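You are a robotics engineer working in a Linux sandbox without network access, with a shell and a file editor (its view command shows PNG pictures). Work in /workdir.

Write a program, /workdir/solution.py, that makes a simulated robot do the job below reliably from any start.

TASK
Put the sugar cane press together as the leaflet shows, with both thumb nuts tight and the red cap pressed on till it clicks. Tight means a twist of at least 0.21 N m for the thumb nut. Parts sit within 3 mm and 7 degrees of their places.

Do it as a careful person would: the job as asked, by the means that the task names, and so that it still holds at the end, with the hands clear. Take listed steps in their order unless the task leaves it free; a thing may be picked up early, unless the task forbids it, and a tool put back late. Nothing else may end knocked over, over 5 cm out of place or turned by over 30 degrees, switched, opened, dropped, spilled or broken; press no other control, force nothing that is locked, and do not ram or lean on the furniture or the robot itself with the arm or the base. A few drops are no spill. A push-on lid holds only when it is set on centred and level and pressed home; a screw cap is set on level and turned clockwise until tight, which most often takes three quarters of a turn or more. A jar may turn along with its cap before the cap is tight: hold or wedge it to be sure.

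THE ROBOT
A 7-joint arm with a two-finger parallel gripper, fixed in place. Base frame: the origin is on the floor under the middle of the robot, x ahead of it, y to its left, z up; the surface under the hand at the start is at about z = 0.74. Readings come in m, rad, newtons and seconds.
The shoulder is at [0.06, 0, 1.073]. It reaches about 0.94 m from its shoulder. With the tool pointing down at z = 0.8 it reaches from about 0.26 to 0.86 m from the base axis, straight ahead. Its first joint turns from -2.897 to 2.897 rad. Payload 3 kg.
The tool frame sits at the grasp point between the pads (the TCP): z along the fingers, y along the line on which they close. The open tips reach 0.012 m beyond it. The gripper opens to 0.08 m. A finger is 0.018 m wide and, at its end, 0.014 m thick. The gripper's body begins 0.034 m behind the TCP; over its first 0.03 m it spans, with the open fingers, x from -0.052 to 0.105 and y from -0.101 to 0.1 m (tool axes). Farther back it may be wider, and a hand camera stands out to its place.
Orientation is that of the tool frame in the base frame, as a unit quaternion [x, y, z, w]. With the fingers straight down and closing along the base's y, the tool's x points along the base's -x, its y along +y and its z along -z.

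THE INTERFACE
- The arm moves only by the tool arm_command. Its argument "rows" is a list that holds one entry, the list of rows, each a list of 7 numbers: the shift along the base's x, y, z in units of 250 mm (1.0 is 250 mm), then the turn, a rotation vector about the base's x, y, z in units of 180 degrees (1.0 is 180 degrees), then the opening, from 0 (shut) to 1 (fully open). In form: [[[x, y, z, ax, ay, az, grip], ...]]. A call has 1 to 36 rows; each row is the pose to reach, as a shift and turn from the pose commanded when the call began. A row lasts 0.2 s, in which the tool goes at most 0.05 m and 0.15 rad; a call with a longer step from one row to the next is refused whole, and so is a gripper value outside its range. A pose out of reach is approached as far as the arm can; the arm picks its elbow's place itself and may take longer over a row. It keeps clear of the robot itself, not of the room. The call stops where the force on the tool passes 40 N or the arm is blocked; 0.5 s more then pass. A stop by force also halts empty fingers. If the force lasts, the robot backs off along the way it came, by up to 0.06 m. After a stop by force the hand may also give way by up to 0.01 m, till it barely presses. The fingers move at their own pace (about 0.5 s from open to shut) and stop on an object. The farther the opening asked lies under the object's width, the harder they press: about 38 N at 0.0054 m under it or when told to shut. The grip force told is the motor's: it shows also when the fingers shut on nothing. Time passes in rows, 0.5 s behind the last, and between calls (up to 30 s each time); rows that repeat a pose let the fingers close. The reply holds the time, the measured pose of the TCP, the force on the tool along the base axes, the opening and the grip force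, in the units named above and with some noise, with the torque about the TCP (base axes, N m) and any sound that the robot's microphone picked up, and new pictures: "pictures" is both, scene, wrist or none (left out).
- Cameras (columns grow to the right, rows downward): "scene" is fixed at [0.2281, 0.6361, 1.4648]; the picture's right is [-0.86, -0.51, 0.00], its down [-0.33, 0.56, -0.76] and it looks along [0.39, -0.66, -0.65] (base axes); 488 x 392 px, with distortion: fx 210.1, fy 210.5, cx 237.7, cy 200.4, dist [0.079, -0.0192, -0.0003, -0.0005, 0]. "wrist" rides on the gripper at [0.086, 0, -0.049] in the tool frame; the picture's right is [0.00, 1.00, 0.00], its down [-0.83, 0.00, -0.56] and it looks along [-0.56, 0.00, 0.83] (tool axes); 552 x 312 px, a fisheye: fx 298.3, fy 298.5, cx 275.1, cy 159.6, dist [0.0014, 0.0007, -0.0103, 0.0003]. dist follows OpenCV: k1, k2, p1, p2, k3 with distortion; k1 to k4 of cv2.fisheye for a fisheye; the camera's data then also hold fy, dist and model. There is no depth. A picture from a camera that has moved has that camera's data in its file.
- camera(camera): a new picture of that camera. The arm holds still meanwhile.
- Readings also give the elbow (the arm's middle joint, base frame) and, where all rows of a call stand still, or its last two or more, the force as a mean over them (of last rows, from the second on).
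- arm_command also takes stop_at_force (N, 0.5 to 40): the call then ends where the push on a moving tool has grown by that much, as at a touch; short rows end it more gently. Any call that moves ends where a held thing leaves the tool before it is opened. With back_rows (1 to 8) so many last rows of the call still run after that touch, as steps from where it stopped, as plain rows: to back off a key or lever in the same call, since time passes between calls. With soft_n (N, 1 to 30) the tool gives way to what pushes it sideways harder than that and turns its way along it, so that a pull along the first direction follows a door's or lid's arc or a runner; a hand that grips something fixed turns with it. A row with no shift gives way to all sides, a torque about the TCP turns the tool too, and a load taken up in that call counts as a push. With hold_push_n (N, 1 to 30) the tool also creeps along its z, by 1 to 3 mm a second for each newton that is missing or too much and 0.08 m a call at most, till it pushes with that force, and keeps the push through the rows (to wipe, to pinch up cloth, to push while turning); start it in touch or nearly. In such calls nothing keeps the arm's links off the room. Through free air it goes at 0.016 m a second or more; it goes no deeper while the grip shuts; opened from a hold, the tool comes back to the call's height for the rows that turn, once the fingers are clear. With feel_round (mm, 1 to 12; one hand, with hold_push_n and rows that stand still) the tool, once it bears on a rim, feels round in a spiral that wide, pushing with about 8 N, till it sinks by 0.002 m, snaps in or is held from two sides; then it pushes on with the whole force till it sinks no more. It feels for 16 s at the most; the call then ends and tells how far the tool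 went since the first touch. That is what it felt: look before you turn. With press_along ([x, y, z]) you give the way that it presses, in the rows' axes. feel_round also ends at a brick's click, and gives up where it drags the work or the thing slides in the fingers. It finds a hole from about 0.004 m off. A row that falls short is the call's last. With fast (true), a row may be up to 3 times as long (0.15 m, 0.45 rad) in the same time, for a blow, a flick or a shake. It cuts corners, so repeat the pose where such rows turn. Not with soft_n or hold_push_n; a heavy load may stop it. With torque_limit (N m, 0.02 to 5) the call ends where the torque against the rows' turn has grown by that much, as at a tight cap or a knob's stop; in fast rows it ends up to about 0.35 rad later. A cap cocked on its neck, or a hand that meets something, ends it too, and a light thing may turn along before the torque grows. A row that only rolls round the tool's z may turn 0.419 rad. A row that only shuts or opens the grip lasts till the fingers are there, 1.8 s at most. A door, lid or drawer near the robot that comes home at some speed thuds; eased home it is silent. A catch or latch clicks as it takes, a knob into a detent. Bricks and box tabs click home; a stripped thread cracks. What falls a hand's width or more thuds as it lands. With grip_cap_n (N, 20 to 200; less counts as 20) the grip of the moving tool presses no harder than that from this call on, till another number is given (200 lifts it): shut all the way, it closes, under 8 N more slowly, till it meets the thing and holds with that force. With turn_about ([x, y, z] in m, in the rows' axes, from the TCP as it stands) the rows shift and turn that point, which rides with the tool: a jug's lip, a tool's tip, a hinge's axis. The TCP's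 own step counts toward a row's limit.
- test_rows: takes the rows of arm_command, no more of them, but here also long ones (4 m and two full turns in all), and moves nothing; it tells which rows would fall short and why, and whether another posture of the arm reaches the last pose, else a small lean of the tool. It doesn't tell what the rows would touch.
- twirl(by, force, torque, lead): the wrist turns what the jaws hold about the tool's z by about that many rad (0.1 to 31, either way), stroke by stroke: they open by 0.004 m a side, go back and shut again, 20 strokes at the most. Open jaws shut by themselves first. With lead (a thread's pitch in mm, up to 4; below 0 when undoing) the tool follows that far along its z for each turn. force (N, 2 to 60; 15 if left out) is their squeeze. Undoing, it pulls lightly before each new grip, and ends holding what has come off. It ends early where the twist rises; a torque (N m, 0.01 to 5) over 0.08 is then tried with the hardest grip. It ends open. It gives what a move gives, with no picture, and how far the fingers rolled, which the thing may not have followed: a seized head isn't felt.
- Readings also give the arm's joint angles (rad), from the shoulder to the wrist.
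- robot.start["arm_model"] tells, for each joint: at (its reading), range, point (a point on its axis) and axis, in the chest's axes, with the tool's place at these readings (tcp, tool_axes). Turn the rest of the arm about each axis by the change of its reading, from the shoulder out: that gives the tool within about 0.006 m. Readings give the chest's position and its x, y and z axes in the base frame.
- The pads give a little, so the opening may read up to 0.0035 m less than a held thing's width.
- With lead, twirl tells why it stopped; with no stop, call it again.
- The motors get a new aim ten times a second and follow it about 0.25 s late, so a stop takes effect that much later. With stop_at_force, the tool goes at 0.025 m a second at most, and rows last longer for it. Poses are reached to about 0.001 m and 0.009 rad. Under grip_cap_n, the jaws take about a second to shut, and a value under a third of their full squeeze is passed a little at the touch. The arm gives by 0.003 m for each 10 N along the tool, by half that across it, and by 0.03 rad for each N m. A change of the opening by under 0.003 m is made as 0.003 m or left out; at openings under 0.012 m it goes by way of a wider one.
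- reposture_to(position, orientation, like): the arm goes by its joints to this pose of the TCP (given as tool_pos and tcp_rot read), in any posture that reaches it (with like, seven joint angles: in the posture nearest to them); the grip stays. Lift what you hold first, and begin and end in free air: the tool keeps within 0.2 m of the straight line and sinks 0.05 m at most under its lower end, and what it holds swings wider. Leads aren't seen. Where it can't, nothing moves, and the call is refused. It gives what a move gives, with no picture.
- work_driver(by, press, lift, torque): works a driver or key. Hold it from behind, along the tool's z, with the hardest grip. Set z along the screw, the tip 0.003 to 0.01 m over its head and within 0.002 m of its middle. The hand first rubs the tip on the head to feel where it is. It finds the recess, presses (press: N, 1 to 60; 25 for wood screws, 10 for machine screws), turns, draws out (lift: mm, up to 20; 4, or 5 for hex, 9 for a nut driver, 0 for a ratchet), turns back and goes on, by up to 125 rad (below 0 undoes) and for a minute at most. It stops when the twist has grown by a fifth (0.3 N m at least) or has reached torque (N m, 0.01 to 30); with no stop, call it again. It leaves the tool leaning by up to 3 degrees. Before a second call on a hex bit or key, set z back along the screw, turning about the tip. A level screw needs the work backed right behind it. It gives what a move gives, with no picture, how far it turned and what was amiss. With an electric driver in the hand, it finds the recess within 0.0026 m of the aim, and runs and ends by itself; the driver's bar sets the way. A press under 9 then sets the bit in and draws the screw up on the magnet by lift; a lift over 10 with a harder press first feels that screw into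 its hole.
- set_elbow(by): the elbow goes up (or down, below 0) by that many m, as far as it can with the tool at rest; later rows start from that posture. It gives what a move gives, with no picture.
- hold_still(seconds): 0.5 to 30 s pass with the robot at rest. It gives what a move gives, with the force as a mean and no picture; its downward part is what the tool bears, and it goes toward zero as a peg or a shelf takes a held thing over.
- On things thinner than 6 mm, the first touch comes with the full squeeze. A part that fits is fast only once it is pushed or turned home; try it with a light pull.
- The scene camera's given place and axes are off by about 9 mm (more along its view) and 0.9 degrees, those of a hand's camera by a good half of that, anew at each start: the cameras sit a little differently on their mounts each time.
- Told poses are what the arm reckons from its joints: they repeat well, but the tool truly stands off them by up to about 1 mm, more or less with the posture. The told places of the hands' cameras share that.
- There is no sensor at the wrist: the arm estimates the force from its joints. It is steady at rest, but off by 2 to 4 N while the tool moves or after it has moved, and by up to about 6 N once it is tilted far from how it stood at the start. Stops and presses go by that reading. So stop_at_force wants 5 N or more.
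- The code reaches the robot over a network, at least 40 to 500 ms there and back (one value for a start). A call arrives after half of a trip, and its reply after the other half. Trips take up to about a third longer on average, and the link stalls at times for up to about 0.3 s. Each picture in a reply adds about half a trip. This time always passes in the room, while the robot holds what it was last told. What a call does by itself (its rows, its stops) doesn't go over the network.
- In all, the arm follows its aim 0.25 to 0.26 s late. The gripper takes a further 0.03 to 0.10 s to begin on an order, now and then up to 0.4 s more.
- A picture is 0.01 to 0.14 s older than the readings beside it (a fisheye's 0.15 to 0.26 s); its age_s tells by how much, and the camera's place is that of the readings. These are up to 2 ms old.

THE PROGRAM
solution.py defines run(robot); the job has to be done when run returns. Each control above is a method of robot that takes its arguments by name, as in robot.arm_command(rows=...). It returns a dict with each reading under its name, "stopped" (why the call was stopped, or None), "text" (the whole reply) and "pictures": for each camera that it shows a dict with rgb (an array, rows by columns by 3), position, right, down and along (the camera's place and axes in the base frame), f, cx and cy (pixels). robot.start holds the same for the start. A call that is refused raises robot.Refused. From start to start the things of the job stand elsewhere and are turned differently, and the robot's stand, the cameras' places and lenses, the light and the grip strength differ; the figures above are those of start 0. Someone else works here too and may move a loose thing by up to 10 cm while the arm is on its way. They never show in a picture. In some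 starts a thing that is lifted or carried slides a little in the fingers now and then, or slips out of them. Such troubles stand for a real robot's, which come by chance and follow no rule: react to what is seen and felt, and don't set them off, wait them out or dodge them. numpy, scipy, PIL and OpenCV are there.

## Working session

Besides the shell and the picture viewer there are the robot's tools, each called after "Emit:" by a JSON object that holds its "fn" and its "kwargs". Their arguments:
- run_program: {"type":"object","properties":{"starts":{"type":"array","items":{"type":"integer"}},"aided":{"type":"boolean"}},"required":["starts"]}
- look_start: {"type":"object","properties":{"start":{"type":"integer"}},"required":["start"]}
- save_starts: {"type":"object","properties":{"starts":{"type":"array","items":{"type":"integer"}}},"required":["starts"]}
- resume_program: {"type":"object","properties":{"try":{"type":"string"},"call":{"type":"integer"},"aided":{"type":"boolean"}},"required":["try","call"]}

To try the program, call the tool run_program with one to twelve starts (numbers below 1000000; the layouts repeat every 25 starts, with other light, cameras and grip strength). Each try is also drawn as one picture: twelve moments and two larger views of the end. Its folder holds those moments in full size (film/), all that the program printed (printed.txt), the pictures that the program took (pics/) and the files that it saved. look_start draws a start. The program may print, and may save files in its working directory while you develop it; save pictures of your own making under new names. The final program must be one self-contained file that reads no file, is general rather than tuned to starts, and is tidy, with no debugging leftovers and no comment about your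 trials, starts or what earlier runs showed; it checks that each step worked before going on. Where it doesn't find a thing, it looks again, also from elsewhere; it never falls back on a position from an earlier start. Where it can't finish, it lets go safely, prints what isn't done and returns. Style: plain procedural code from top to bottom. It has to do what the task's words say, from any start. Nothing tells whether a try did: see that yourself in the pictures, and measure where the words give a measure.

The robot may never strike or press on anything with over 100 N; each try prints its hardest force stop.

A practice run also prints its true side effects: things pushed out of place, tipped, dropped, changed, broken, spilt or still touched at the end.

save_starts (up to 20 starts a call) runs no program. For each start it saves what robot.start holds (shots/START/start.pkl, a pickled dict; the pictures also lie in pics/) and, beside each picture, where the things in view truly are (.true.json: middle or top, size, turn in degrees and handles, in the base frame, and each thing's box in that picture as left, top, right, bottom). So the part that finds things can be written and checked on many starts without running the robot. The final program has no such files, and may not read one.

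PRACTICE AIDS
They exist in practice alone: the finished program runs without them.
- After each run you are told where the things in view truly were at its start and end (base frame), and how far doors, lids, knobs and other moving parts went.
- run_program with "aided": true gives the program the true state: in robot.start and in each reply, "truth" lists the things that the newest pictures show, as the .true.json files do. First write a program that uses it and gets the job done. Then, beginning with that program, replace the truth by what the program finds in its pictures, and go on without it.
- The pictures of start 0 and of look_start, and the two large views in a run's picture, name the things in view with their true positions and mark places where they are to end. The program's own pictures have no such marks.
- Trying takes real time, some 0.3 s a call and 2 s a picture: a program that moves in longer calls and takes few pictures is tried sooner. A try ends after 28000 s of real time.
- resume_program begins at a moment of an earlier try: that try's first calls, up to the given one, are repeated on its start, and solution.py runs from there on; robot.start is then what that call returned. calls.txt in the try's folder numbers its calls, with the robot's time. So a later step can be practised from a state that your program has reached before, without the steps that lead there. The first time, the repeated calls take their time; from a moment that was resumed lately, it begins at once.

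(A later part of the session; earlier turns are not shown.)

```bash
cd /workdir && cat src/c_views.py src/d_find.py
```

```text
# ---------------------------------------------------------------- pictures

def camera_told(picture):
    camera = np.eye(4)
    camera[:3] = np.array([picture[key] for key in ("right", "down", "along", "position")]).T
    camera[:3, :3] = Rotation.from_matrix(camera[:3, :3]).as_matrix()
    return camera


def mounted(view, mount):
    """The view with its camera placed by the tool's pose, which is told more finely than the camera's."""
    camera = view["tool"] @ state["camera"] @ pose_of(*mount[:3]) @ turned(mount[3:])
    return {**view, "camera": camera, "back": inverse(camera)}


def view_from(picture, tool, width):
    fingers = [(FINGER, tool @ pose_of(yaw=turn) @ pose_of(y=width / 2)) for turn in (0, np.pi)]
    return mounted({"tool": tool, "fingers": fingers, "lens": np.array(picture["dist"]),
                    "focal": np.array([picture["f"], picture["fy"]]),
                    "centre": np.array([picture["cx"], picture["cy"]]),
                    "rgb": cv2.GaussianBlur(picture["rgb"].astype(np.float32), (0, 0), 0.7)}, state["mount"])


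def project(view, points):
    local = carry(view["back"], points)
    radius = np.hypot(local[..., 0], local[..., 1]) + 1e-12
    angle = np.minimum(np.arctan2(radius, local[..., 2]), 1.3)
    bent = angle * np.polyval([*view["lens"][3::-1], 1], angle ** 2)
    return local[..., :2] * (bent / radius)[..., None] * view["focal"] + view["centre"]


def unproject(view, pixel, z):
    """The point at height z that shows at the pixel."""
    flat = (np.asarray(pixel) - view["centre"]) / view["focal"]
    bent = angle = np.linalg.norm(flat) + 1e-12
    for _ in range(5):
        angle = bent / np.polyval([*view["lens"][3::-1], 1], angle ** 2)
    camera = view["camera"]
    ray = camera[:3, :3] @ np.r_[flat / bent * np.sin(angle), np.cos(angle)]
    return camera[:3, 3] + ray * (z - camera[2, 3]) / min(ray[2], -1e-3)


def distance_to(view, point):
    return np.linalg.norm(point - view["camera"][:3, 3])


def within(view, pixels, margin=3):
    size = np.array(view["rgb"].shape[1::-1])
    return ((pixels > margin) & (pixels < size - 1 - margin)).all(-1)


def sample(image, pixels, method=cv2.INTER_LINEAR):
    return cv2.remap(image, pixels.astype(np.float32), None, method, borderMode=cv2.BORDER_REPLICATE)


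def match_edges(view, form, pose, reach, others=()):
    """Finds the picture's edge near each seen edge point, up to reach pixels across it."""
    edges = edges_seen(form, pose, view["camera"][:3, 3], [*view["fingers"], *others])
    pixels = project(view, carry(pose, edges[:, :3]))
    along = project(view, carry(pose, edges[:, :3] + 1e-4 * edges[:, 3:])) - pixels
    along /= np.linalg.norm(along, axis=1)[:, None] + 1e-12
    shown = within(view, pixels)
    points, pixels, along = edges[shown, :3], pixels[shown], along[shown]
    across = along[:, ::-1] * (1, -1)
    if not len(points):
        return points, pixels, across, np.zeros(0)
    steps = np.arange(-reach - 1, reach + 1.01, 0.5)
    path = pixels[:, None] + steps[:, None] * across[:, None]
    profile = sum(sample(view["rgb"], path + k * along[:, None], cv2.INTER_CUBIC) for k in (-1, 0, 1)) / 3
    slope = np.linalg.norm(profile[:, 2:] - profile[:, :-2], axis=2)
    left, middle, right, steps = slope[:, :-2], slope[:, 1:-1], slope[:, 2:], steps[2:-2]
    peaks = np.sqrt(middle) * (middle >= left) * (middle >= right) * np.exp(-0.5 * (steps / reach) ** 2)
    best = np.arange(len(points)), peaks.argmax(1)
    left, middle, right = left[best], middle[best], right[best]
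    offset = steps[best[1]] + 0.25 * (left - right) / np.minimum(left - 2 * middle + right, -1e-6)
    contrast = middle * 170 / (np.minimum(profile.mean((1, 2)), 130) + 40)
    weight = np.clip((contrast - 3) / 9, 0, 1) * (peaks[best] > 0)
    return points, pixels + np.clip(offset, -reach, reach)[:, None] * across, across, weight


def misses(view, match, pose):
    points, pixels, across, _ = match
    return ((project(view, carry(pose, points)) - pixels) * across).sum(1)


def edge_errors(views, matches, pose, reach):
    """The edges' misses in pixels, damped so that stray edges count little."""
    miss = np.concatenate([misses(view, match, pose) for view, match in zip(views, matches)]) / (0.3 * reach)
    weight = np.concatenate([match[3] for match in matches])
    return 0.3 * reach * np.sign(miss) * np.sqrt(weight * np.log1p(miss ** 2))


def votes(form, pose, views, others):
    """For each seen edge point of the shape, how clearly the pictures show an edge in its place (0 to 1)."""
    matches = [match_edges(view, form, pose, 1.5, others) for view in views]
    return np.concatenate([match[3] * (np.abs(misses(view, match, pose)) < 0.8) for view, match in zip(views, matches)])


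def edges_shown(form, pose, views, others):
    """How many of the shape's edge points lie open to view in the pictures."""
    return len(votes(form, pose, views, others))


def agreement(form, pose, views, others):
    """The share of the shape's edges that the pictures show in their places."""
    agree = votes(form, pose, views, others)
    return agree.sum() / (len(agree) + 10)


def fit(form, pose, views, slack, reaches=(4, 2.5, 1.5, 1.5), others=(), pivot=np.eye(4)):
    """Refines a pose on the pictures' edges; returns it with its agreement.

    Slack tells how far the pose may be off along and about the axes of the pivot, which is
    given in the shape's frame; 0 holds an axis fixed.
    """
    slack = np.array(slack, float)
    free = np.flatnonzero(slack)

    def moved(values):
        step = np.zeros(6)
        step[free] = values * slack[free]
        return pose @ pivot @ pose_of(*step[:3]) @ turned(step[3:]) @ inverse(pivot)

    values = np.zeros(len(free))
    for reach in reaches:
        matches = [match_edges(view, form, moved(values), reach, others) for view in views]
        values = least_squares(lambda x: np.r_[edge_errors(views, matches, moved(x), reach), x], values, max_nfev=4).x
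    return moved(values), agreement(form, moved(values), views, others)


ON_TABLE = (10 * MM, 10 * MM, 0, 0, 0, 0.2)


# ---------------------------------------------------------------- the base and the camera's mount

def red_rings(view):
    """Pixels of the red patches that are about as large as the base's red socket."""
    red, green, blue = np.moveaxis(view["rgb"] + 4, -1, 0)
    mask = ((red / green > 1.5) & (red / green > 1.3 * green / blue)).astype(np.uint8)
    outlines, _ = cv2.findContours(mask, cv2.RETR_EXTERNAL, cv2.CHAIN_APPROX_NONE)
    found = []
    for outline in outlines:
        moments = cv2.moments(cv2.convexHull(outline))
        if moments["m00"] > 30:
            pixel = np.array([moments["m10"], moments["m01"]]) / moments["m00"]
            distance = distance_to(view, unproject(view, pixel, TABLE + RIM * MM))
            width = np.sqrt(moments["m00"] * 4 / np.pi) * distance / view["focal"][0]
            if 24 * MM < width < 42 * MM and within(view, pixel, 18 * MM * view["focal"][0] / distance):
                found.append(pixel)
    return found


def spot_base(view):
    """The base's rough pose from one picture: a red socket in a green tray. Returns score, pose, pixel."""
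    red, green, blue = np.moveaxis(view["rgb"] + 4, -1, 0)
    painted = ((green > 1.05 * red) & (green > 1.03 * blue)).astype(np.float32)
    inner, outer = [frame(105 + d, 60 + d, RIM - 5, 8)[:, :3] * MM for d in (-10, 14)]
    best = (0.0, None, None)
    for pixel in red_rings(view):
        socket = unproject(view, pixel, TABLE + (RIM - 2) * MM)
        for yaw in np.arange(0, 360, 3) * DEG:
            pose = pose_of(socket[0], socket[1], TABLE, yaw) @ pose_of(-SOCKET_X * MM)
            tray, bench = [project(view, carry(pose, points)) for points in (inner, outer)]
            score = (sample(painted, tray[None])[0] * within(view, tray)).mean() - sample(painted, bench[None]).mean()
            if score > best[0]:
                best = (score, pose, pixel)
    return best


def calibrate(views):
    """Finds how the hand camera sits on its mount, and the base's pose; None without enough sightings."""
    sightings = [(view, *spot_base(view)) for view in views]
    sightings = [s for s in sightings if s[1] > 0.55]
    sightings = [s for s in sightings if gap(s[2], sightings[-1][2]) < 0.04]
    if len(sightings) < 4:
        return None
    views, newest = [s[0] for s in sightings], sightings[-1][2]
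    usual = np.array([8 * MM] * 3 + [0.012] * 3)

    def socket_errors(x):
        socket = (x[6], x[7], TABLE + (RIM - 2) * MM)
        return np.concatenate([project(mounted(s[0], x[:6]), socket) - s[3] for s in sightings] + [x[:6] / usual])

    def base_errors(x):
        trial = [mounted(view, x[:6]) for view in views]
        return np.r_[edge_errors(trial, matches, pose_of(x[6], x[7], TABLE, x[8]), reach), x[:6] / usual]

    x = np.r_[np.zeros(6), carry(newest, (SOCKET_X * MM, 0, 0))[:2]]
    x = least_squares(socket_errors, x, x_scale=0.01, loss="soft_l1").x
    yaw = yaw_of(newest) + np.median([wrap(yaw_of(s[2]) - yaw_of(newest)) for s in sightings])
    base = pose_of(x[6], x[7], TABLE, yaw) @ pose_of(-SOCKET_X * MM)
    base, _ = fit(SHAPES["base"], base, [mounted(view, x[:6]) for view in views], ON_TABLE, (5, 3, 2))
    x = np.r_[x[:6], base[:2, 3], yaw_of(base)]
    for reach in (3, 3, 3, 2, 2, 2, 1.5, 1.5):
        matches = [match_edges(mounted(view, x[:6]), SHAPES["base"], base, reach) for view in views]
        x = least_squares(base_errors, x, x_scale=0.01, max_nfev=10).x
        base = pose_of(x[6], x[7], TABLE, x[8])
    state["mount"] = x[:6]
    return base

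# ---------------------------------------------------------------- finding things by colour
# Colours are logarithms relative to the bench's wood: red over green, green over blue, brightness.

COLOURS = {
    "wood": ((-0.09, 0.09), (-0.13, 0.15), (-9, 9)),
    "green": ((-0.9, -0.38), (-0.27, 0.05), (-9, 0.3)),
    "red": ((0.45, 9), (-9, 0.1), (-9, 9)),
    "brass": ((-0.17, 0.12), (0.22, 9), (-9, 9)),
    "brown": ((0.1, 0.5), (-0.02, 9), (-9, 9)),
    "pink": ((-0.04, 9), (-9, -0.11), (-9, 9)),
    "grey": ((-0.38, -0.08), (-9, -0.15), (-1.0, 9)),
    "black": ((-0.36, 0.2), (-9, 0.15), (-9, -0.7)),
    "dark": ((-9, 9), (-9, 9), (-9, -0.6)),
    "steel": ((-0.38, -0.08), (-9, -0.15), (-9, 9)),
}
CELL = 2.5 * MM


def disc(inner, outer, x=0.0):
    grid = np.mgrid[-outer:outer + 0.1, -outer:outer + 0.1].reshape(2, -1).T
    radius = np.linalg.norm(grid, axis=1)
    return grid[(radius >= inner) & (radius <= outer)] + (x, 0)


def patch(half_x, half_y, x=0.0, y=0.0):
    return np.mgrid[-half_x:half_x + 0.1:1.5, -half_y:half_y + 0.1:1.5].reshape(2, -1).T + (x, y)


def border(half_x, half_y, x=0.0):
    return np.vstack([frame(half_x + d, half_y + d, 0, 1.5)[:, :2] for d in (0, 2, 4, 6)]) + (x, 0)


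def roller_looks(band):
    standing = [("rusty", z, disc(0, 18), disc(28, 36), 1.5) for z in (24, 47, 70)]
    lying = [("rusty", 24, patch(20, 17), np.vstack([patch(20, 3, 0, y) for y in (-32, 32)]))]
    lying += [(band, 36, patch(2, 14, x), patch(2, 14, 0.65 * x), 3) for x in (-27, 27)]
    leaning = [("rusty", 28, disc(0, 24), disc(38, 46), 1.2)]
    return [([STANDING], (1, 1), standing), ([LYING], (180, 7.5), lying), ([20, 30, 40, 50, 60, 70, 80, 90, 105], (1, 1), leaning)]


def crank_looks():
    standing = [("green", 8, np.vstack([disc(5, 11), patch(26, 6, 38)]), border(50, 18, 34), 1.3),
                ("brown", 40, disc(0, 7, 85), disc(18, 24, 85), 1.3)]
    looks = [([STANDING], (360, 6), standing)]
    for side in (-1, 1):
        arm, beside = patch(40, 2, -14, 18 * side), np.vstack([patch(30, 2, -16, y * side) for y in (2, 34)])
        lying = [("green", 13, arm, beside, 1.2), ("green", 14, disc(0, 6) + (-56, 15 * side), None),
                 ("brown", 14, patch(6, 18, 28, -14 * side), patch(6, 14, 28, 42 * side), 1.3)]
        looks.append(([86 * side], (360, 6), lying))
    return looks


STANDING, LYING, OVERTURNED = 0, 90, 180
# How each kind may look: the tilts that it may rest at, the turns to try (span and step in degrees), and its marks.
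# A mark: colour, height, where it shows, where it does not, and a gain for faint marks.
LOOKS = {
    "base": [([STANDING], (360, 3), [("green", 24, border(95, 50), border(112, 67), 1.3),
                                     ("green", 20, patch(12, 8, 0, -76), patch(12, 8, 0, 76), 1.5)])],
    "leaflet": [([STANDING], (360, 3), [("grey", 3, patch(205, 12, 0, -74), patch(205, 8, 0, -102))]
                 + [("wood", 0, patch(12, 12, x, -84), None, 1.3) for x in (-232, 232)])],
    "holder": [([STANDING], (180, 3), [("wood", 26, np.vstack([disc(10, 30, x) for x in (-40, 40)]), None)]
                + [("dark", 26, disc(0, 4, x), disc(10, 14, x), 1.5) for x in (-40, 40)])],
    "drive roller": roller_looks("red"),
    "short roller": roller_looks("steel"),
    "plate": [([STANDING], (180, 5), [("green", 10, patch(94, 17), border(103, 26))])],
    "crank": crank_looks(),
    "gear": [([STANDING], (1, 1), [("steel", 12, disc(7, 21), disc(32, 40)), ("steel", 12, disc(17, 21), None)])],
    "sleeve": [([STANDING], (1, 1), [("grey", 72, disc(6, 10), disc(14, 19), 1.3)]),
               ([LYING, 72, 108], (180, 10), [("grey", 15, patch(32, 6), patch(32, 4, 0, y)) for y in (-21, 21)]
                + [("grey", 15, patch(32, 6), patch(4, 6, x)) for x in (-48, 48)])],
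    "bush": [([STANDING, 61, LYING], (1, 1), [("brass", 17, disc(6, 12), disc(19, 27))])],
    "nut": [([STANDING, 43, LYING], (1, 1), [("black", 12, disc(0, 12), disc(20, 27))])],
    "cap": [([STANDING, LYING], (1, 1), [("red", 11, disc(0, 9), disc(16, 22))])],
}


def learn_wood(views, base):
    around = carry(base, frame(135, 100, 0)[:, :3] * MM)
    colours = [sample(view["rgb"], project(view, around)[None])[0] for view in views]
    state["wood"] = np.median(np.vstack(colours), axis=0)


def colour_maps(view):
    """How much each pixel is of each colour; 'clear' is 0 where the fingers show."""
    if "colours" not in view:
        red, green, blue = np.moveaxis(np.log((view["rgb"] + 4) / (state["wood"] + 4)), -1, 0)
        clear = np.zeros(red.shape, np.float32)
        clear[2:-2, 2:-2] = 1
        corners = np.vstack([frame(13, 16, z, 8)[:, :3] + (0, y, 0) for z, y in ((14, 13), (-20, 15))]) * MM
        for _, finger in view["fingers"]:
            cv2.fillConvexPoly(clear, cv2.convexHull(project(view, carry(finger, corners)).astype(np.int32)), 0)
        view["colours"] = {"clear": clear}
        for name, limits in COLOURS.items():
            depth = np.min([np.minimum(value - low, high - value)
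                            for value, (low, high) in zip((red - green, green - blue, green), limits)], axis=0)
            view["colours"][name] = (np.clip(0.5 + depth / 0.08, 0, 1) * clear).astype(np.float32)
        view["colours"]["rusty"] = np.minimum(sum(view["colours"][name] for name in ("brown", "red", "pink")), 1)
    return view["colours"]


def slice_at(area, z, colour):
    """A colour on the level z millimetres over the bench, as a mean over the area's pictures."""
    if (z, colour) not in area["slices"]:
        coarse = cv2.resize(area["grid"], None, fx=0.2, fy=0.2)
        points = np.dstack([coarse, np.full(coarse.shape[:2], TABLE + z * MM)])
        total = seen = 0
        for view in area["views"]:
            pixels = cv2.resize(project(view, points).astype(np.float32), area["grid"].shape[1::-1])
            total = total + sample(colour_maps(view)[colour], pixels)
            seen = seen + sample(colour_maps(view)["clear"], pixels)
        area["slices"][z, colour] = total / np.maximum(seen, 0.5)
    return area["slices"][z, colour]


def area_of(views, centre, half):
    steps = CELL * np.arange(-5 * (half // (5 * CELL)), 5 * (half // (5 * CELL)))
    area = {"views": views, "slices": {}, "grid": np.dstack(np.meshgrid(centre[0] + steps, centre[1] + steps))}
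    wood = cv2.findNonZero(cv2.erode((slice_at(area, 0, "wood") > 0.6).astype(np.uint8), np.ones((7, 7))))
    area["on bench"] = np.zeros(area["grid"].shape[:2], np.float32)
    if wood is not None:
        cv2.fillConvexPoly(area["on bench"], cv2.convexHull(wood), 1)
    return area


def stencil(shows, lacks, yaw):
    groups = [(shows, 1.0)] + ([] if lacks is None else [(lacks, -1.0)])
    reach = int(max(np.linalg.norm(points, axis=1).max() for points, _ in groups) * MM / CELL) + 2
    kernel = np.zeros((2 * reach + 1, 2 * reach + 1), np.float32)
    for points, sign in groups:
        cells = np.rint(points @ pose_of(yaw=yaw)[:2, :2].T * MM / CELL).astype(int) + reach
        np.add.at(kernel, (cells[:, 1], cells[:, 0]), sign / len(points))
    return kernel


def candidates(area, turns, marks):
    """The places in the area that show the marks, best first, as (score, pose)."""
    best = np.full(area["grid"].shape[:2], -1.0, np.float32)
    turn = np.zeros_like(best)
    for yaw in np.arange(0, *turns) * DEG:
        scores = np.minimum([cv2.filter2D(slice_at(area, z, colour), -1, stencil(shows, lacks, yaw)) * (gain[0] if gain else 1)
                             for colour, z, shows, lacks, *gain in marks], 1)
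        score = np.sqrt(np.maximum(scores.min(0), 0) * np.maximum(scores.mean(0), 0))
        turn[score > best] = yaw
        best = np.maximum(best, score)
    best *= area["on bench"] * (np.abs(np.linalg.norm(area["grid"], axis=2) - 0.72) < 0.43)
    while best.max() > 0.15:
        row, column = np.unravel_index(best.argmax(), best.shape)
        yield float(best[row, column]), pose_of(*area["grid"][row, column], TABLE, turn[row, column])
        cv2.circle(best, (int(column), int(row)), int(0.025 / CELL), -1, -1)


# ---------------------------------------------------------------- telling things by their edges

TURNED = ("bush", "sleeve", "nut", "cap")
LONG = ("short roller", "drive roller", "sleeve")
CLEAR, SURE, THERE = 0.58, 0.42, 0.27


def neighbours(thing):
    return [other for other in state["things"]
            if other is not thing and other is not state["held"] and gap(other["pose"], thing["pose"]) < 0.35]


def forms_of(things):
    return [(SHAPES[thing["kind"]], thing["pose"]) for thing in things]


def views_of(point, views, count):
    """The nearest pictures that show the point."""
    shown = [view for view in views if within(view, project(view, point), 15)
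             and sample(colour_maps(view)["clear"], project(view, point)[None, None])[0, 0] > 0.5]
    return sorted(shown, key=lambda view: distance_to(view, point))[:count]


def fit_resting(thing, views, reaches, others, turning=True):
    """Fits a thing's place and turn on its support, and the tilt of a long one that lies or leans."""
    kind, level = thing["kind"], points_of(thing)[:, 2].min()
    spin = 0.2 * (turning and (kind not in TURNED or tipped(thing)))
    tip = 0.1 * (turning and kind in LONG and 0.01 < abs(thing["pose"][2, 2]) < 0.98 and len(views) > 1)
    pivot = inverse(thing["pose"]) @ pose_of(*middle_of(thing), azimuth(thing["pose"][:2, 2]))
    thing["pose"], thing["agree"] = fit(SHAPES[kind], thing["pose"], views, (10 * MM, 10 * MM, 20 * MM * tip, 0, tip, spin),
                                        reaches, forms_of(others), pivot)
    thing["pose"] = shifted(thing["pose"], UP * (level - points_of(thing)[:, 2].min()))
    return thing


def fit_best(thing, views, reaches, others):
    """The same, from each pose that is easily mistaken for the thing's: slid along its length or end for end."""
    kind, level = thing["kind"], points_of(thing)[:, 2].min()
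    swaps = kind in ("bush", "nut", "cap", "gear") and not tipped(thing) or kind not in ("sleeve", "crank") and abs(thing["pose"][2, 2]) < 0.3
    slides = (0, -7 * MM, 7 * MM) if tipped(thing) or kind in ("plate", "crank") else (0,)
    spins = (0, 30 * DEG, 60 * DEG) if tipped(thing) and "roller" in kind else (0,)
    trials = []
    for end, slide, spin in product([thing["pose"], end_for_end(thing)][:1 + swaps], slides, spins):
        trial = {**thing, "pose": end @ (pose_of(z=slide, yaw=spin) if tipped(thing) else pose_of(x=slide))}
        trial["pose"] = shifted(trial["pose"], UP * (level - points_of(trial)[:, 2].min()))
        fit_resting(trial, views, reaches, others)
        evidence = (votes(SHAPES[kind], trial["pose"], views, forms_of(others)) - 0.3).sum()
        trials.append({**trial, "pose": trial["pose"] @ pose_of(yaw=-spin), "evidence": evidence * (1 + 0.15 * upright(trial))})
    return max(trials, key=lambda trial: trial["evidence"])


def clashes(thing, others):
    points = points_of(thing)
    return any(inside(other, points, 1.5 * MM).mean() > 0.05 for other in others)


def levels_at(place, others):
    """The heights of the broad tops that a thing at the place may rest on."""
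    tops = set()
    for other in others:
        local = carry(inverse(other["pose"]), place[:3, 3])
        for x, y, half_x, half_y, _, top in SHAPES[other["kind"]]["solids"] if other["kind"] in ("base", "holder", "plate") else []:
            half = np.array([half_x, half_y or half_x])
            if half.min() > 0.015 and (np.abs(local[:2] - (x, y)) < half).all():
                tops.add(other["pose"][2, 3] + top)
    return sorted(tops) or [TABLE]


def fallen_rollers(poses, views):
    """Of the poses, each a little shifted, the few in which a roller covers its colours best."""
    body = np.vstack([ring(21, z)[::4, :3] for z in (25, 47, 69)]) * MM
    shifts = np.array(list(product(range(-12, 13, 3), range(-12, 13, 3), [0]))) * MM
    spindle = np.outer([3, 10, 84, 92, 100, 108], UP) * MM
    trials = []
    for pose in poses:
        rust, steel = [np.mean([sample(colour_maps(view)[colour], project(view, carry(pose, points) + shifts[:, None]))
                                for view in views], axis=(0, 2)) for colour, points in (("rusty", body), ("steel", spindle))]
        cover = rust * (0.75 + 0.25 * steel)
        trials.append((cover.max(), shifted(pose, shifts[cover.argmax()])))
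    return [pose for cover, pose in sorted(trials, key=lambda trial: -trial[0])[:6] if cover > 0.55]


def recognise(kind, tilts, place, any_turn, views, others):
    """The thing of this kind, resting at about the place, that the pictures bear out best; or None."""
    found = []
    for group in ({STANDING} & set(tilts), {LYING} & set(tilts), set(tilts) - {STANDING, LYING}):
        poses = [resting(kind, tilt, pose_of(*place[:2, 3], level, yaw_of(place) + turn * DEG))
                 for level, tilt in product(levels_at(place, others), group)
                 for turn in (range(0, 360, 12 if "roller" in kind else 20) if any_turn and tilt
                              else (-9, 0, 9) if tilt or kind == "gear" else [0])]
        if "roller" in kind and any_turn and any(group):
            poses = fallen_rollers(poses, views)
        trials = [{"kind": kind, "pose": pose} for pose in poses]
        trials = [fit_resting(trial, views, (6, 4, 2.5), others) for trial in trials if not clashes(trial, others)]
        found += [fit_best(trial, views, (2.5, 1.5, 1.5), others) for trial in sorted(trials, key=lambda trial: -trial["agree"])[:2]]
        if any(trial["agree"] > CLEAR for trial in found):
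            break
    return max(found, key=lambda trial: trial["evidence"], default=None)


def redness(roller, views):
    """How much redder a roller's bands show than its body."""
    tints = [0.0]
    for view, (z, sign) in product(views, ((20, 1), (74, 1), (35, -1), (59, -1))):
        points = ring(22.2, z)[:, :3] * MM
        facing = ((carry(inverse(roller["pose"]), view["camera"][:3, 3]) - points) * points)[:, :2].sum(1) > 0
        pixels = project(view, carry(roller["pose"], points[facing]))
        if facing.any() and within(view, pixels).all():
            red, green, _ = sample(view["rgb"] + 4, pixels[None])[0].T
            tints.append(sign * (np.log(red / green).mean() - np.log(state["wood"][0] / state["wood"][1]) - 0.2))
    return np.mean(tints)


def sightings(area, kind, wanted):
    """What in the area may be things of the kind, each with a score for its colours and edges."""
    found = []
    for tilts, turns, marks in LOOKS[kind]:
        tries = 3 + 2 * wanted
        for score, place in islice(candidates(area, turns, marks), 4 * tries):
            if not tries or sum(thing["score"] > CLEAR for thing in found) >= wanted:
                break
            views = views_of(place[:3, 3] + UP * marks[0][1] * MM, area["views"], 6 if kind == "leaflet" else 4)
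            others = [] if kind == "base" else neighbours({"pose": place})
            thing = views and recognise(kind, tilts, place, turns[0] == 1, views, others)
            tries -= bool(thing)
            if thing and ("roller" not in kind or (redness(thing, views) > 0) == (kind == "drive roller")):
                found.append({**thing, "score": thing["agree"] * score ** 0.3})
    return sorted(found, key=lambda thing: -thing["score"])


def find_square(thing, views, others):
    """Turns a standing roller, or a gear by whole teeth, so that its square agrees with the pictures."""
    step, slack = (30, 0) if thing["kind"] == "gear" else (15, 0.15)
    trials = [fit(SQUARES[thing["kind"]], thing["pose"] @ pose_of(yaw=turn * DEG), views,
                  (0.5 * MM, 0.5 * MM, 0, 0, 0, slack), (2.5, 1.5, 1.2), forms_of(others)) for turn in range(-30, 60, step)]
    pose = max(trials, key=lambda trial: trial[1])[0]
    thing["pose"] = thing["pose"] @ pose_of(yaw=wrap(yaw_of(pose) - yaw_of(thing["pose"]), np.pi / 2))
```

```bash
cd /workdir && cat src/e_motion.py src/f_survey.py
```

```text
# ---------------------------------------------------------------- the arm's reach and the room it needs

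class Trouble(Exception):
    """A step did not work out: why, and perhaps the place to look at."""


OPEN = 0.08
NOTHING = np.zeros((0, 3))
UPPER_ARM, LOWER_ARM = 0.3266, 0.3928
REACH, NEAREST = 0.717, 0.31
# Boxes as least and greatest x, y, z in millimetres: the hand in the tool's axes, the arm at its wrist.
HAND = np.array([(-21, -101, -64, 21, 101, -34), (-29, -101, -104, 29, 101, -64),
                 (-53, -16, -95, -20, 16, -34), (68, -15, -72, 105, 15, -34),
                 (45, -7, -95, 70, 7, -55), (20, -7, -115, 45, 7, -75), (-48, -66, -160, 48, 66, -104)]) * MM
WRIST = np.array([(-50, -82, -58, 135, 82, 55)]) * MM
FOREARM = np.array([(-300, -120, -56, 0, 120, 90)]) * MM


def hand_at(point, heading, lean=0.0):
    """Fingers down, leaning toward the heading, which is the way the hand camera looks."""
    return pose_of(*point, heading) @ turned((0, np.pi - lean, 0))


def heading_of(tool):
    return np.arctan2(-tool[0, 1], tool[1, 1])


def tilt_of(tool):
    """The tool's turn, in its own axes, away from pointing straight down."""
    return turn_between(np.eye(4), inverse(hand_at((0, 0, 0), heading_of(tool))) @ tool)


def roll_of(tool):
    """How far the last joint is from the middle of its range."""
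    return wrap(heading_of(tool) - azimuth(tool[:3, 3] - state["shoulder"]) - 45 * DEG)


def wrist_of(tool):
    """The wrist's frame: x toward the hand's axis, z back along it."""
    axis = tool[:3, 2]
    flange = tool[:3, 3] - 0.207 * axis
    outward = (flange - state["shoulder"]) * (1, 1, 0)
    outward -= axis * (outward @ axis)
    outward /= np.linalg.norm(outward)
    wrist = np.eye(4)
    wrist[:3] = np.c_[outward, np.cross(outward, axis), -axis, flange - 0.088 * outward]
    return wrist


def spare_reach(tool):
    return REACH - np.linalg.norm(wrist_of(tool)[:3, 3] - state["shoulder"])


def spare_roll(tool):
    """A bent arm adds to the last joint's range by swinging its elbow."""
    lean = np.arccos(np.clip(-tool[2, 2], -1, 1))
    return 173 * DEG + 2 * max(spare_reach(tool), 0) - 0.3 * lean - abs(roll_of(tool))


def within_reach(tool):
    """The pose, moved toward the robot or away from it as far as its reach asks."""
    radius = np.hypot(*tool[:2, 3])
    outward = tool[:3, 3] * (1, 1, 0) / radius
    tool = shifted(tool, outward * max(NEAREST - radius, 0))
    while spare_reach(tool) < 0 and np.hypot(*tool[:2, 3]) > NEAREST:
        tool = shifted(tool, -outward * 2 * MM)
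    return tool


def obstacles(*but):
    return np.vstack([NOTHING] + [points_of(thing) for thing in state["things"] if all(thing is not other for other in but)])


def box_gaps(boxes, pose, points):
    """The distances from the boxes, taken 3 mm wider, to the points within 50 mm and to the bench."""
    least, most = boxes[:, :3] - (3 * MM, 3 * MM, 0), boxes[:, 3:] + (3 * MM, 3 * MM, 0)
    local = carry(inverse(pose), points)
    local = local[((local > least.min(0) - 0.05) & (local < most.max(0) + 0.05)).all(1), None]
    outside = np.maximum(np.maximum(least - local, local - most), 0)
    return np.r_[np.linalg.norm(outside, axis=2).min(1), lowest(boxes, pose)]


def lowest(boxes, pose):
    """The height of the boxes' lowest corner over the bench."""
    return pose[2, 3] - TABLE + np.minimum(boxes[:, :3] * pose[2, :3], boxes[:, 3:] * pose[2, :3]).sum(1).min()


def finger_boxes(opening):
    boxes = FINGER["boxes"] + np.array([0, opening / 2, 0] * 2)
    return np.vstack([boxes, boxes[:, [0, 4, 2, 3, 1, 5]] * [1, -1, 1, 1, -1, 1]])


def forearm_of(tool, share):
    """The forearm's frame at the wrist, x along it, with the elbow raised by that share of what it can."""
    wrist = wrist_of(tool)[:3, 3]
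    way = wrist - state["shoulder"]
    span = np.linalg.norm(way)
    bend = np.arccos(min(1.0, (LOWER_ARM ** 2 + span ** 2 - UPPER_ARM ** 2) / (2 * LOWER_ARM * span)))
    return pose_of(*wrist, azimuth(way)) @ turned((0, share * bend - np.arcsin(way[2] / span), 0))


def body_gaps(tool, points):
    """The gaps round the hand's body, the wrist and the forearm."""
    return np.concatenate([box_gaps(boxes, pose, points) for boxes, pose in
                           ((HAND, tool), (WRIST, wrist_of(tool)), (FOREARM, forearm_of(tool, 0.6)))])


def load():
    """The boxes of the fingers and of what they hold, each with its place in the tool's frame."""
    held = state["held"]
    return [(finger_boxes(max(state["grip"], state["width"])), np.eye(4))] + (
        [(SHAPES[held["kind"]]["boxes"], held["in hand"])] if held else [])


def room_at(tool, points):
    return min(body_gaps(tool, points).min(), *(box_gaps(boxes, tool @ place, points).min() for boxes, place in load()))


def in_the_clear(tool):
    """The pose, raised and drawn in as far as the things round it ask."""
    points, tool = obstacles(state["held"]), within_reach(tool)
    while room_at(tool, points) < 0.015 and tool[2, 3] < 1.25:
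        tool = within_reach(shifted(tool, UP * 0.015))
    return tool


# ---------------------------------------------------------------- moving

def note(reply):
    tool = pose_of(*reply["tool_pos"])
    tool[:3, :3] = Rotation.from_quat(reply["tcp_rot"]).as_matrix()
    state.update(tool=tool, width=reply["gripper_width"], joints=np.array(reply["joint angles"]))
    state["clicked"] |= "snap" in str(reply.get("heard")) or "click" in str(reply.get("heard"))
    return reply


def send(poses, **options):
    now = state["tool"]
    rows = [[*(pose[:3, 3] - now[:3, 3]) / 0.25, *turn_between(now, pose) / np.pi, state["grip"] / OPEN]
            for pose in poses]
    return note(state["robot"].arm_command(rows=[np.array(rows).tolist()], **options))


def between(a, b, step=0.04, turn_step=0.125):
    """Poses on the straight way from a to b."""
    shift, turn = b[:3, 3] - a[:3, 3], turn_between(a, b)
    count = int(max(np.linalg.norm(shift) / step, np.linalg.norm(turn) / turn_step)) + 1
    poses = [turned(turn * k / count) @ a for k in range(1, count + 1)]
    for k, pose in enumerate(poses, 1):
        pose[:3, 3] = a[:3, 3] + shift * k / count
    return poses


def glide(path, step=0.04, **options):
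    """Goes through the poses; returns why it was stopped, or None."""
    rows = [row for a, b in zip([state["tool"], *path], path) for row in between(a, b, step)]
    for first in range(0, len(rows), 22):
        reply = send(rows[first:first + 22], **options)
        if reply["stopped"]:
            return reply["stopped"]
    return None


def move(*path, step=0.04, **options):
    """A move through free air."""
    stopped = glide(path, step, **options)
    if stopped or np.linalg.norm(state["tool"][:3, 3] - path[-1][:3, 3]) > 8 * MM:
        raise Trouble(f"a move fell short ({stopped})")


def rest(**options):
    return send([state["tool"]] * 2, **options)


def settle(goal):
    """Comes down to the pose as closely as the arm can; its joints stick in very small moves."""
    move(goal, goal, step=0.015)
    for _ in range(2):
        if np.linalg.norm(goal[:2, 3] - state["tool"][:2, 3]) < 0.55 * MM:
            break
        aim = shifted(goal, 0.3 * (state["tool"][:3, 3] - goal[:3, 3]))
        move(shifted(aim, UP * 2 * MM), aim, aim)


def set_grip(opening):
    state["grip"] = min(opening, OPEN)
    rest()


def look():
    reply = rest(pictures="wrist")
    if state["held"]:
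        state["held"]["pose"] = state["tool"] @ state["held"]["in hand"]
    return view_from(reply["pictures"]["wrist"], state["tool"], state["width"])


def sweep(a, b):
    """Poses from a to b that go round the robot and turn the hand through the side that it can."""
    def polar(tool):
        way = tool[:3, 3] - state["shoulder"]
        return np.array([np.hypot(*way[:2]), azimuth(way), way[2], roll_of(tool), *tilt_of(tool)])

    start, end = polar(a), polar(b)
    if abs(start[3]) > 140 * DEG:
        start[3] += 2 * np.pi * round((state["mid roll"] - state["joints"][6] - start[3]) / (2 * np.pi))
    if abs(end[3]) > 172 * DEG and abs(start[3]) > 90 * DEG:
        end[3] = start[3] + wrap(end[3] - start[3])
    stations = [start, end]
    if abs(end[3] - start[3]) > 20 * DEG or abs(end[0] - start[0]) > 0.1:
        stations[1:1] = [station * (1, 1, 1, 1, 0, 0, 0) for station in stations if np.linalg.norm(station[4:]) > 28 * DEG]
    poses = []
    for start, end in zip(stations, stations[1:]):
        change = end - start
        count = int(max(np.linalg.norm(change[:3] * (1, max(start[0], end[0]), 1)) / 0.038,
                        np.hypot(change[1] + change[3], np.linalg.norm(change[4:])) / 0.12)) + 1
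        for k in range(1, count + 1):
            radius, angle, z, roll, *tilt = start + change * k / count
            point = state["shoulder"] + (radius * np.cos(angle), radius * np.sin(angle), z)
            poses.append(hand_at(point, angle + roll + 45 * DEG) @ turned(tilt))
    return poses


def sagged(tool):
    """The pose, lowered by as much as a roller that is held off its middle may swing down."""
    held = state["held"]
    if not held or "roller" not in held["kind"]:
        return tool
    return shifted(tool, -UP * gap(tool, tool @ held["in hand"] @ pose_of(*SHAPES[held["kind"]]["middle"])))


def travel(goal):
    """Goes up, across and down to the goal, at the least height that clears everything."""
    start, points = state["tool"], obstacles(state["held"])
    over = 0.04 if state["held"] else 0.16

    def raised(tool, height):
        rise = height - min(lowest(boxes, tool @ place) for boxes, place in load())
        return [within_reach(pose) for pose in between(tool, shifted(tool, UP * rise))] if rise > 0 else []

    in_place = gap(start, goal) < 0.01 and np.linalg.norm(turn_between(start, goal)) < 8 * DEG
    for height in np.arange(over if gap(start, goal) > 0.12 else 0, 0.5, 0.02):
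        up, down = [start, *raised(start, height)], [goal, *raised(goal, height)]
        across = [within_reach(pose) for pose in sweep(up[-1], down[-1])]
        if in_place or all(room_at(sagged(pose), points) > 0.013 for pose in [up[-1], *across]):
            break
    move(*up[1:], *up[1:][-1:], *across[:-1], *down[1:][-1:], *down[::-1])


def unwind():
    """Brings the arm back to its usual posture, stretched out, if its joints have wound round."""
    angle = azimuth(state["tool"][:3, 3] - state["shoulder"])
    *starts, goal = [hand_at(carry(pose_of(*state["shoulder"], angle), (reach, 0, 0.01)), angle) for reach in (0.42, 0.55, 0.7)]
    for start in starts:
        if np.abs(state["joints"][[2, 4]]).max() > 1.5:
            travel(start)
            with suppress(state["robot"].Refused):
                note(state["robot"].reposture_to(position=goal[:3, 3].tolist(), like=[angle, 0.5, 0, 1.4, 0, 1.3, 0],
                                                 orientation=Rotation.from_matrix(goal[:3, :3]).as_quat().tolist()))


def look_at(point, heading, distance):
    """A picture with the point over its middle, or from as near to that as the arm can go."""
    tool = hand_at((0, 0, 0), heading)
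    travel(in_the_clear(shifted(tool, point - carry(tool @ state["camera"], (0, -0.2 * distance, distance)))))
    return look()


# ---------------------------------------------------------------- the survey

COUNTS = {"leaflet": 1, "holder": 1, "drive roller": 1, "short roller": 1, "plate": 1, "crank": 1,
          "gear": 2, "sleeve": 2, "bush": 2, "nut": 2, "cap": 1}
IN_SEAT = (0.5 * MM, 0.5 * MM, 0.5 * MM, 0.005, 0.005, 0.03)


def look_from(angle, radius, z, lean):
    state["grip"] = 0 if state["held"] else OPEN
    move(*sweep(state["tool"], hand_at((radius * np.cos(angle), radius * np.sin(angle), z), angle, lean * DEG)))
    return look()


def look_over(middle, angles=(-44, -22, 0, 22, 44)):
    """Pictures of the near, the middle and the far bench, at angles round the given direction."""
    rings = [(0.48, 1.08, -26), (0.68, 1.08, -20), (0.68, 1.1, 5)]
    views = []
    for k, angle in enumerate(angles):
        unwind()
        views += [look_from(middle + angle * DEG, *ring) for ring in rings[::(-1) ** k]]
    return views


def look_round(base):
    """Four close pictures of the base, each with the hand turned another way."""
    views = []
    for turn, z, back, side in ((180, 0.2, 0, 0), (90, 0.25, 0.03, 0.08), (0, 0.19, 0.02, -0.04), (-90, 0.21, 0.04, 0.05)):
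        heading = azimuth(base[:2, 3]) + turn * DEG
        move(*sweep(state["tool"], hand_at(carry(pose_of(*base[:2, 3], TABLE, heading), (-back, side, z)), heading)))
        views.append(look())
    return views


def look_about(point, distance):
    """Three pictures of a place from different sides."""
    point = np.r_[point[:2], TABLE + 0.02]
    turns = (-45, 0, 45) if np.hypot(*point[:2]) > 0.78 else (-70, 30, 130)
    return [look_at(point, azimuth(point) + turn * DEG, distance) for turn in turns]


def first_survey():
    """Finds the base, calibrates the camera on it, and takes stock of the bench."""
    for lean, angle in product((-26, -12, -20), (0, -35, 35, 70, -70)):
        score, base, _ = spot_base(look_from(angle * DEG, 0.5, 1.1, lean))
        if score < 0.6:
            continue
        views = look_round(base)
        views += look_over(azimuth(base[:2, 3]))
        base = calibrate(views[::-1])
        if base is not None:
            break
    else:
        raise Trouble("the base is not in sight")
    views = [mounted(view, state["mount"]) for view in views]
    learn_wood(views[:4], base)
    state["base"] = {"kind": "base", "pose": base, "seat": np.eye(4)}
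    state["things"] = [state["base"]]
    area = area_of(views, base[:2, 3], 0.64)
    bare = (slice_at(area, 0, "wood") > 0.3).astype(np.uint8)
    state["bench"] = area["grid"][::8, ::8], cv2.distanceTransform(bare, cv2.DIST_L2, 3)[::8, ::8] * CELL
    look_again(take_stock(area))


def missing(kind):
    return COUNTS[kind] - sum(thing["kind"] == kind for thing in state["things"])


def forget(thing):
    state["things"] = [other for other in state["things"] if other is not thing]


def lost(thing, how):
    """The trouble with a part that has to be found anew."""
    if "seat" not in thing:
        forget(thing)
    return Trouble(f"the {thing['kind']} {how}", middle_of(thing))


def take_stock(area, sure=SURE):
    """Adds the missing things that the area shows; returns the doubtful sightings of those still missing."""
    doubts = []
    for kind in filter(missing, COUNTS):
        for thing in sightings(area, kind, missing(kind)):
            if missing(kind) and not clashes(thing, neighbours(thing)):
                (state["things"] if thing["score"] > sure else doubts).append(thing)
    return [thing for thing in doubts if missing(thing["kind"])]


def in_place(thing, views, sure=THERE):
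    """Whether the pictures show a fitted part in its seat, or too little of it to tell."""
    form, others = SHAPES[thing["kind"]], forms_of(neighbours(thing))
    hidden = edges_shown(form, thing["pose"], views, others) < 50 * len(views)
    sure = max(sure, 0.5 * (thing["kind"] == "bush"))
    return hidden or fit(form, thing["pose"], views, IN_SEAT, (2.5, 1.5), others)[1] > sure


def review(views, centre, half, sure=SURE):
    """Forgets what is no longer in its place in the pictures, and takes stock there."""
    area = area_of(views, centre, half)
    if len(views_of(middle_of(state["base"]), views, 4)) > 1 and not measure_base(views):
        find_base(area)
    for thing in state["things"][:0:-1]:
        shown = views_of(middle_of(thing), views, 4)
        if len(shown) < 2:
            continue
        if "seat" in thing:
            if not in_place(thing, shown):
                forget(thing)
        elif fit_resting({**thing}, shown, (3, 2, 1.5), neighbours(thing))["agree"] < THERE:
            forget(thing)
        elif thing["kind"] != "leaflet":
            fit_resting(thing, shown, (3, 2, 1.5), neighbours(thing))
    return take_stock(area, sure)


def search(point):
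    doubts = review(look_about(point, 0.3), point, 0.22, 0.8 * SURE)
    for thing in neighbours({"pose": pose_of(*point[:2])}):
        thing["sought"] = True
    return doubts


def look_again(doubts, angles=(-66, -50, -33, -11, 11, 33, 50, 66)):
    """While things are missing: closer looks at doubtful sightings, and the whole bench from new places."""
    for last_round in (False, True):
        doubts = sorted(doubts, key=lambda thing: -thing["score"])
        for k, thing in enumerate(doubts[:5]):
            if missing(thing["kind"]) and all(gap(thing["pose"], other["pose"]) > 0.08 for other in doubts[:k]):
                search(middle_of(thing))
        if last_round or not any(map(missing, COUNTS)):
            return
        base = state["base"]["pose"]
        doubts = review(look_over(azimuth(base[:2, 3]), angles), base[:2, 3], 0.75)


def place_base(pose):
    for thing in state["things"]:
        if "seat" in thing:
            thing["pose"] = pose @ thing["seat"]


def measure_base(views):
    """Follows small shifts of the base; tells whether the pictures show it there."""
    base = state["base"]
    others = forms_of(other for other in state["things"] if other is not base)
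    pose, agree = fit(SHAPES["base"], base["pose"], views_of(middle_of(base), views, 4) or views,
                      (0.7 * MM, 0.7 * MM, 0, 0, 0, 0.005), others=others)
    if agree > SURE:
        place_base(pose)
    return agree > THERE


def find_base(area):
    found = sightings(area, "base", 1)
    if found and found[0]["agree"] > THERE:
        place_base(found[0]["pose"])
```

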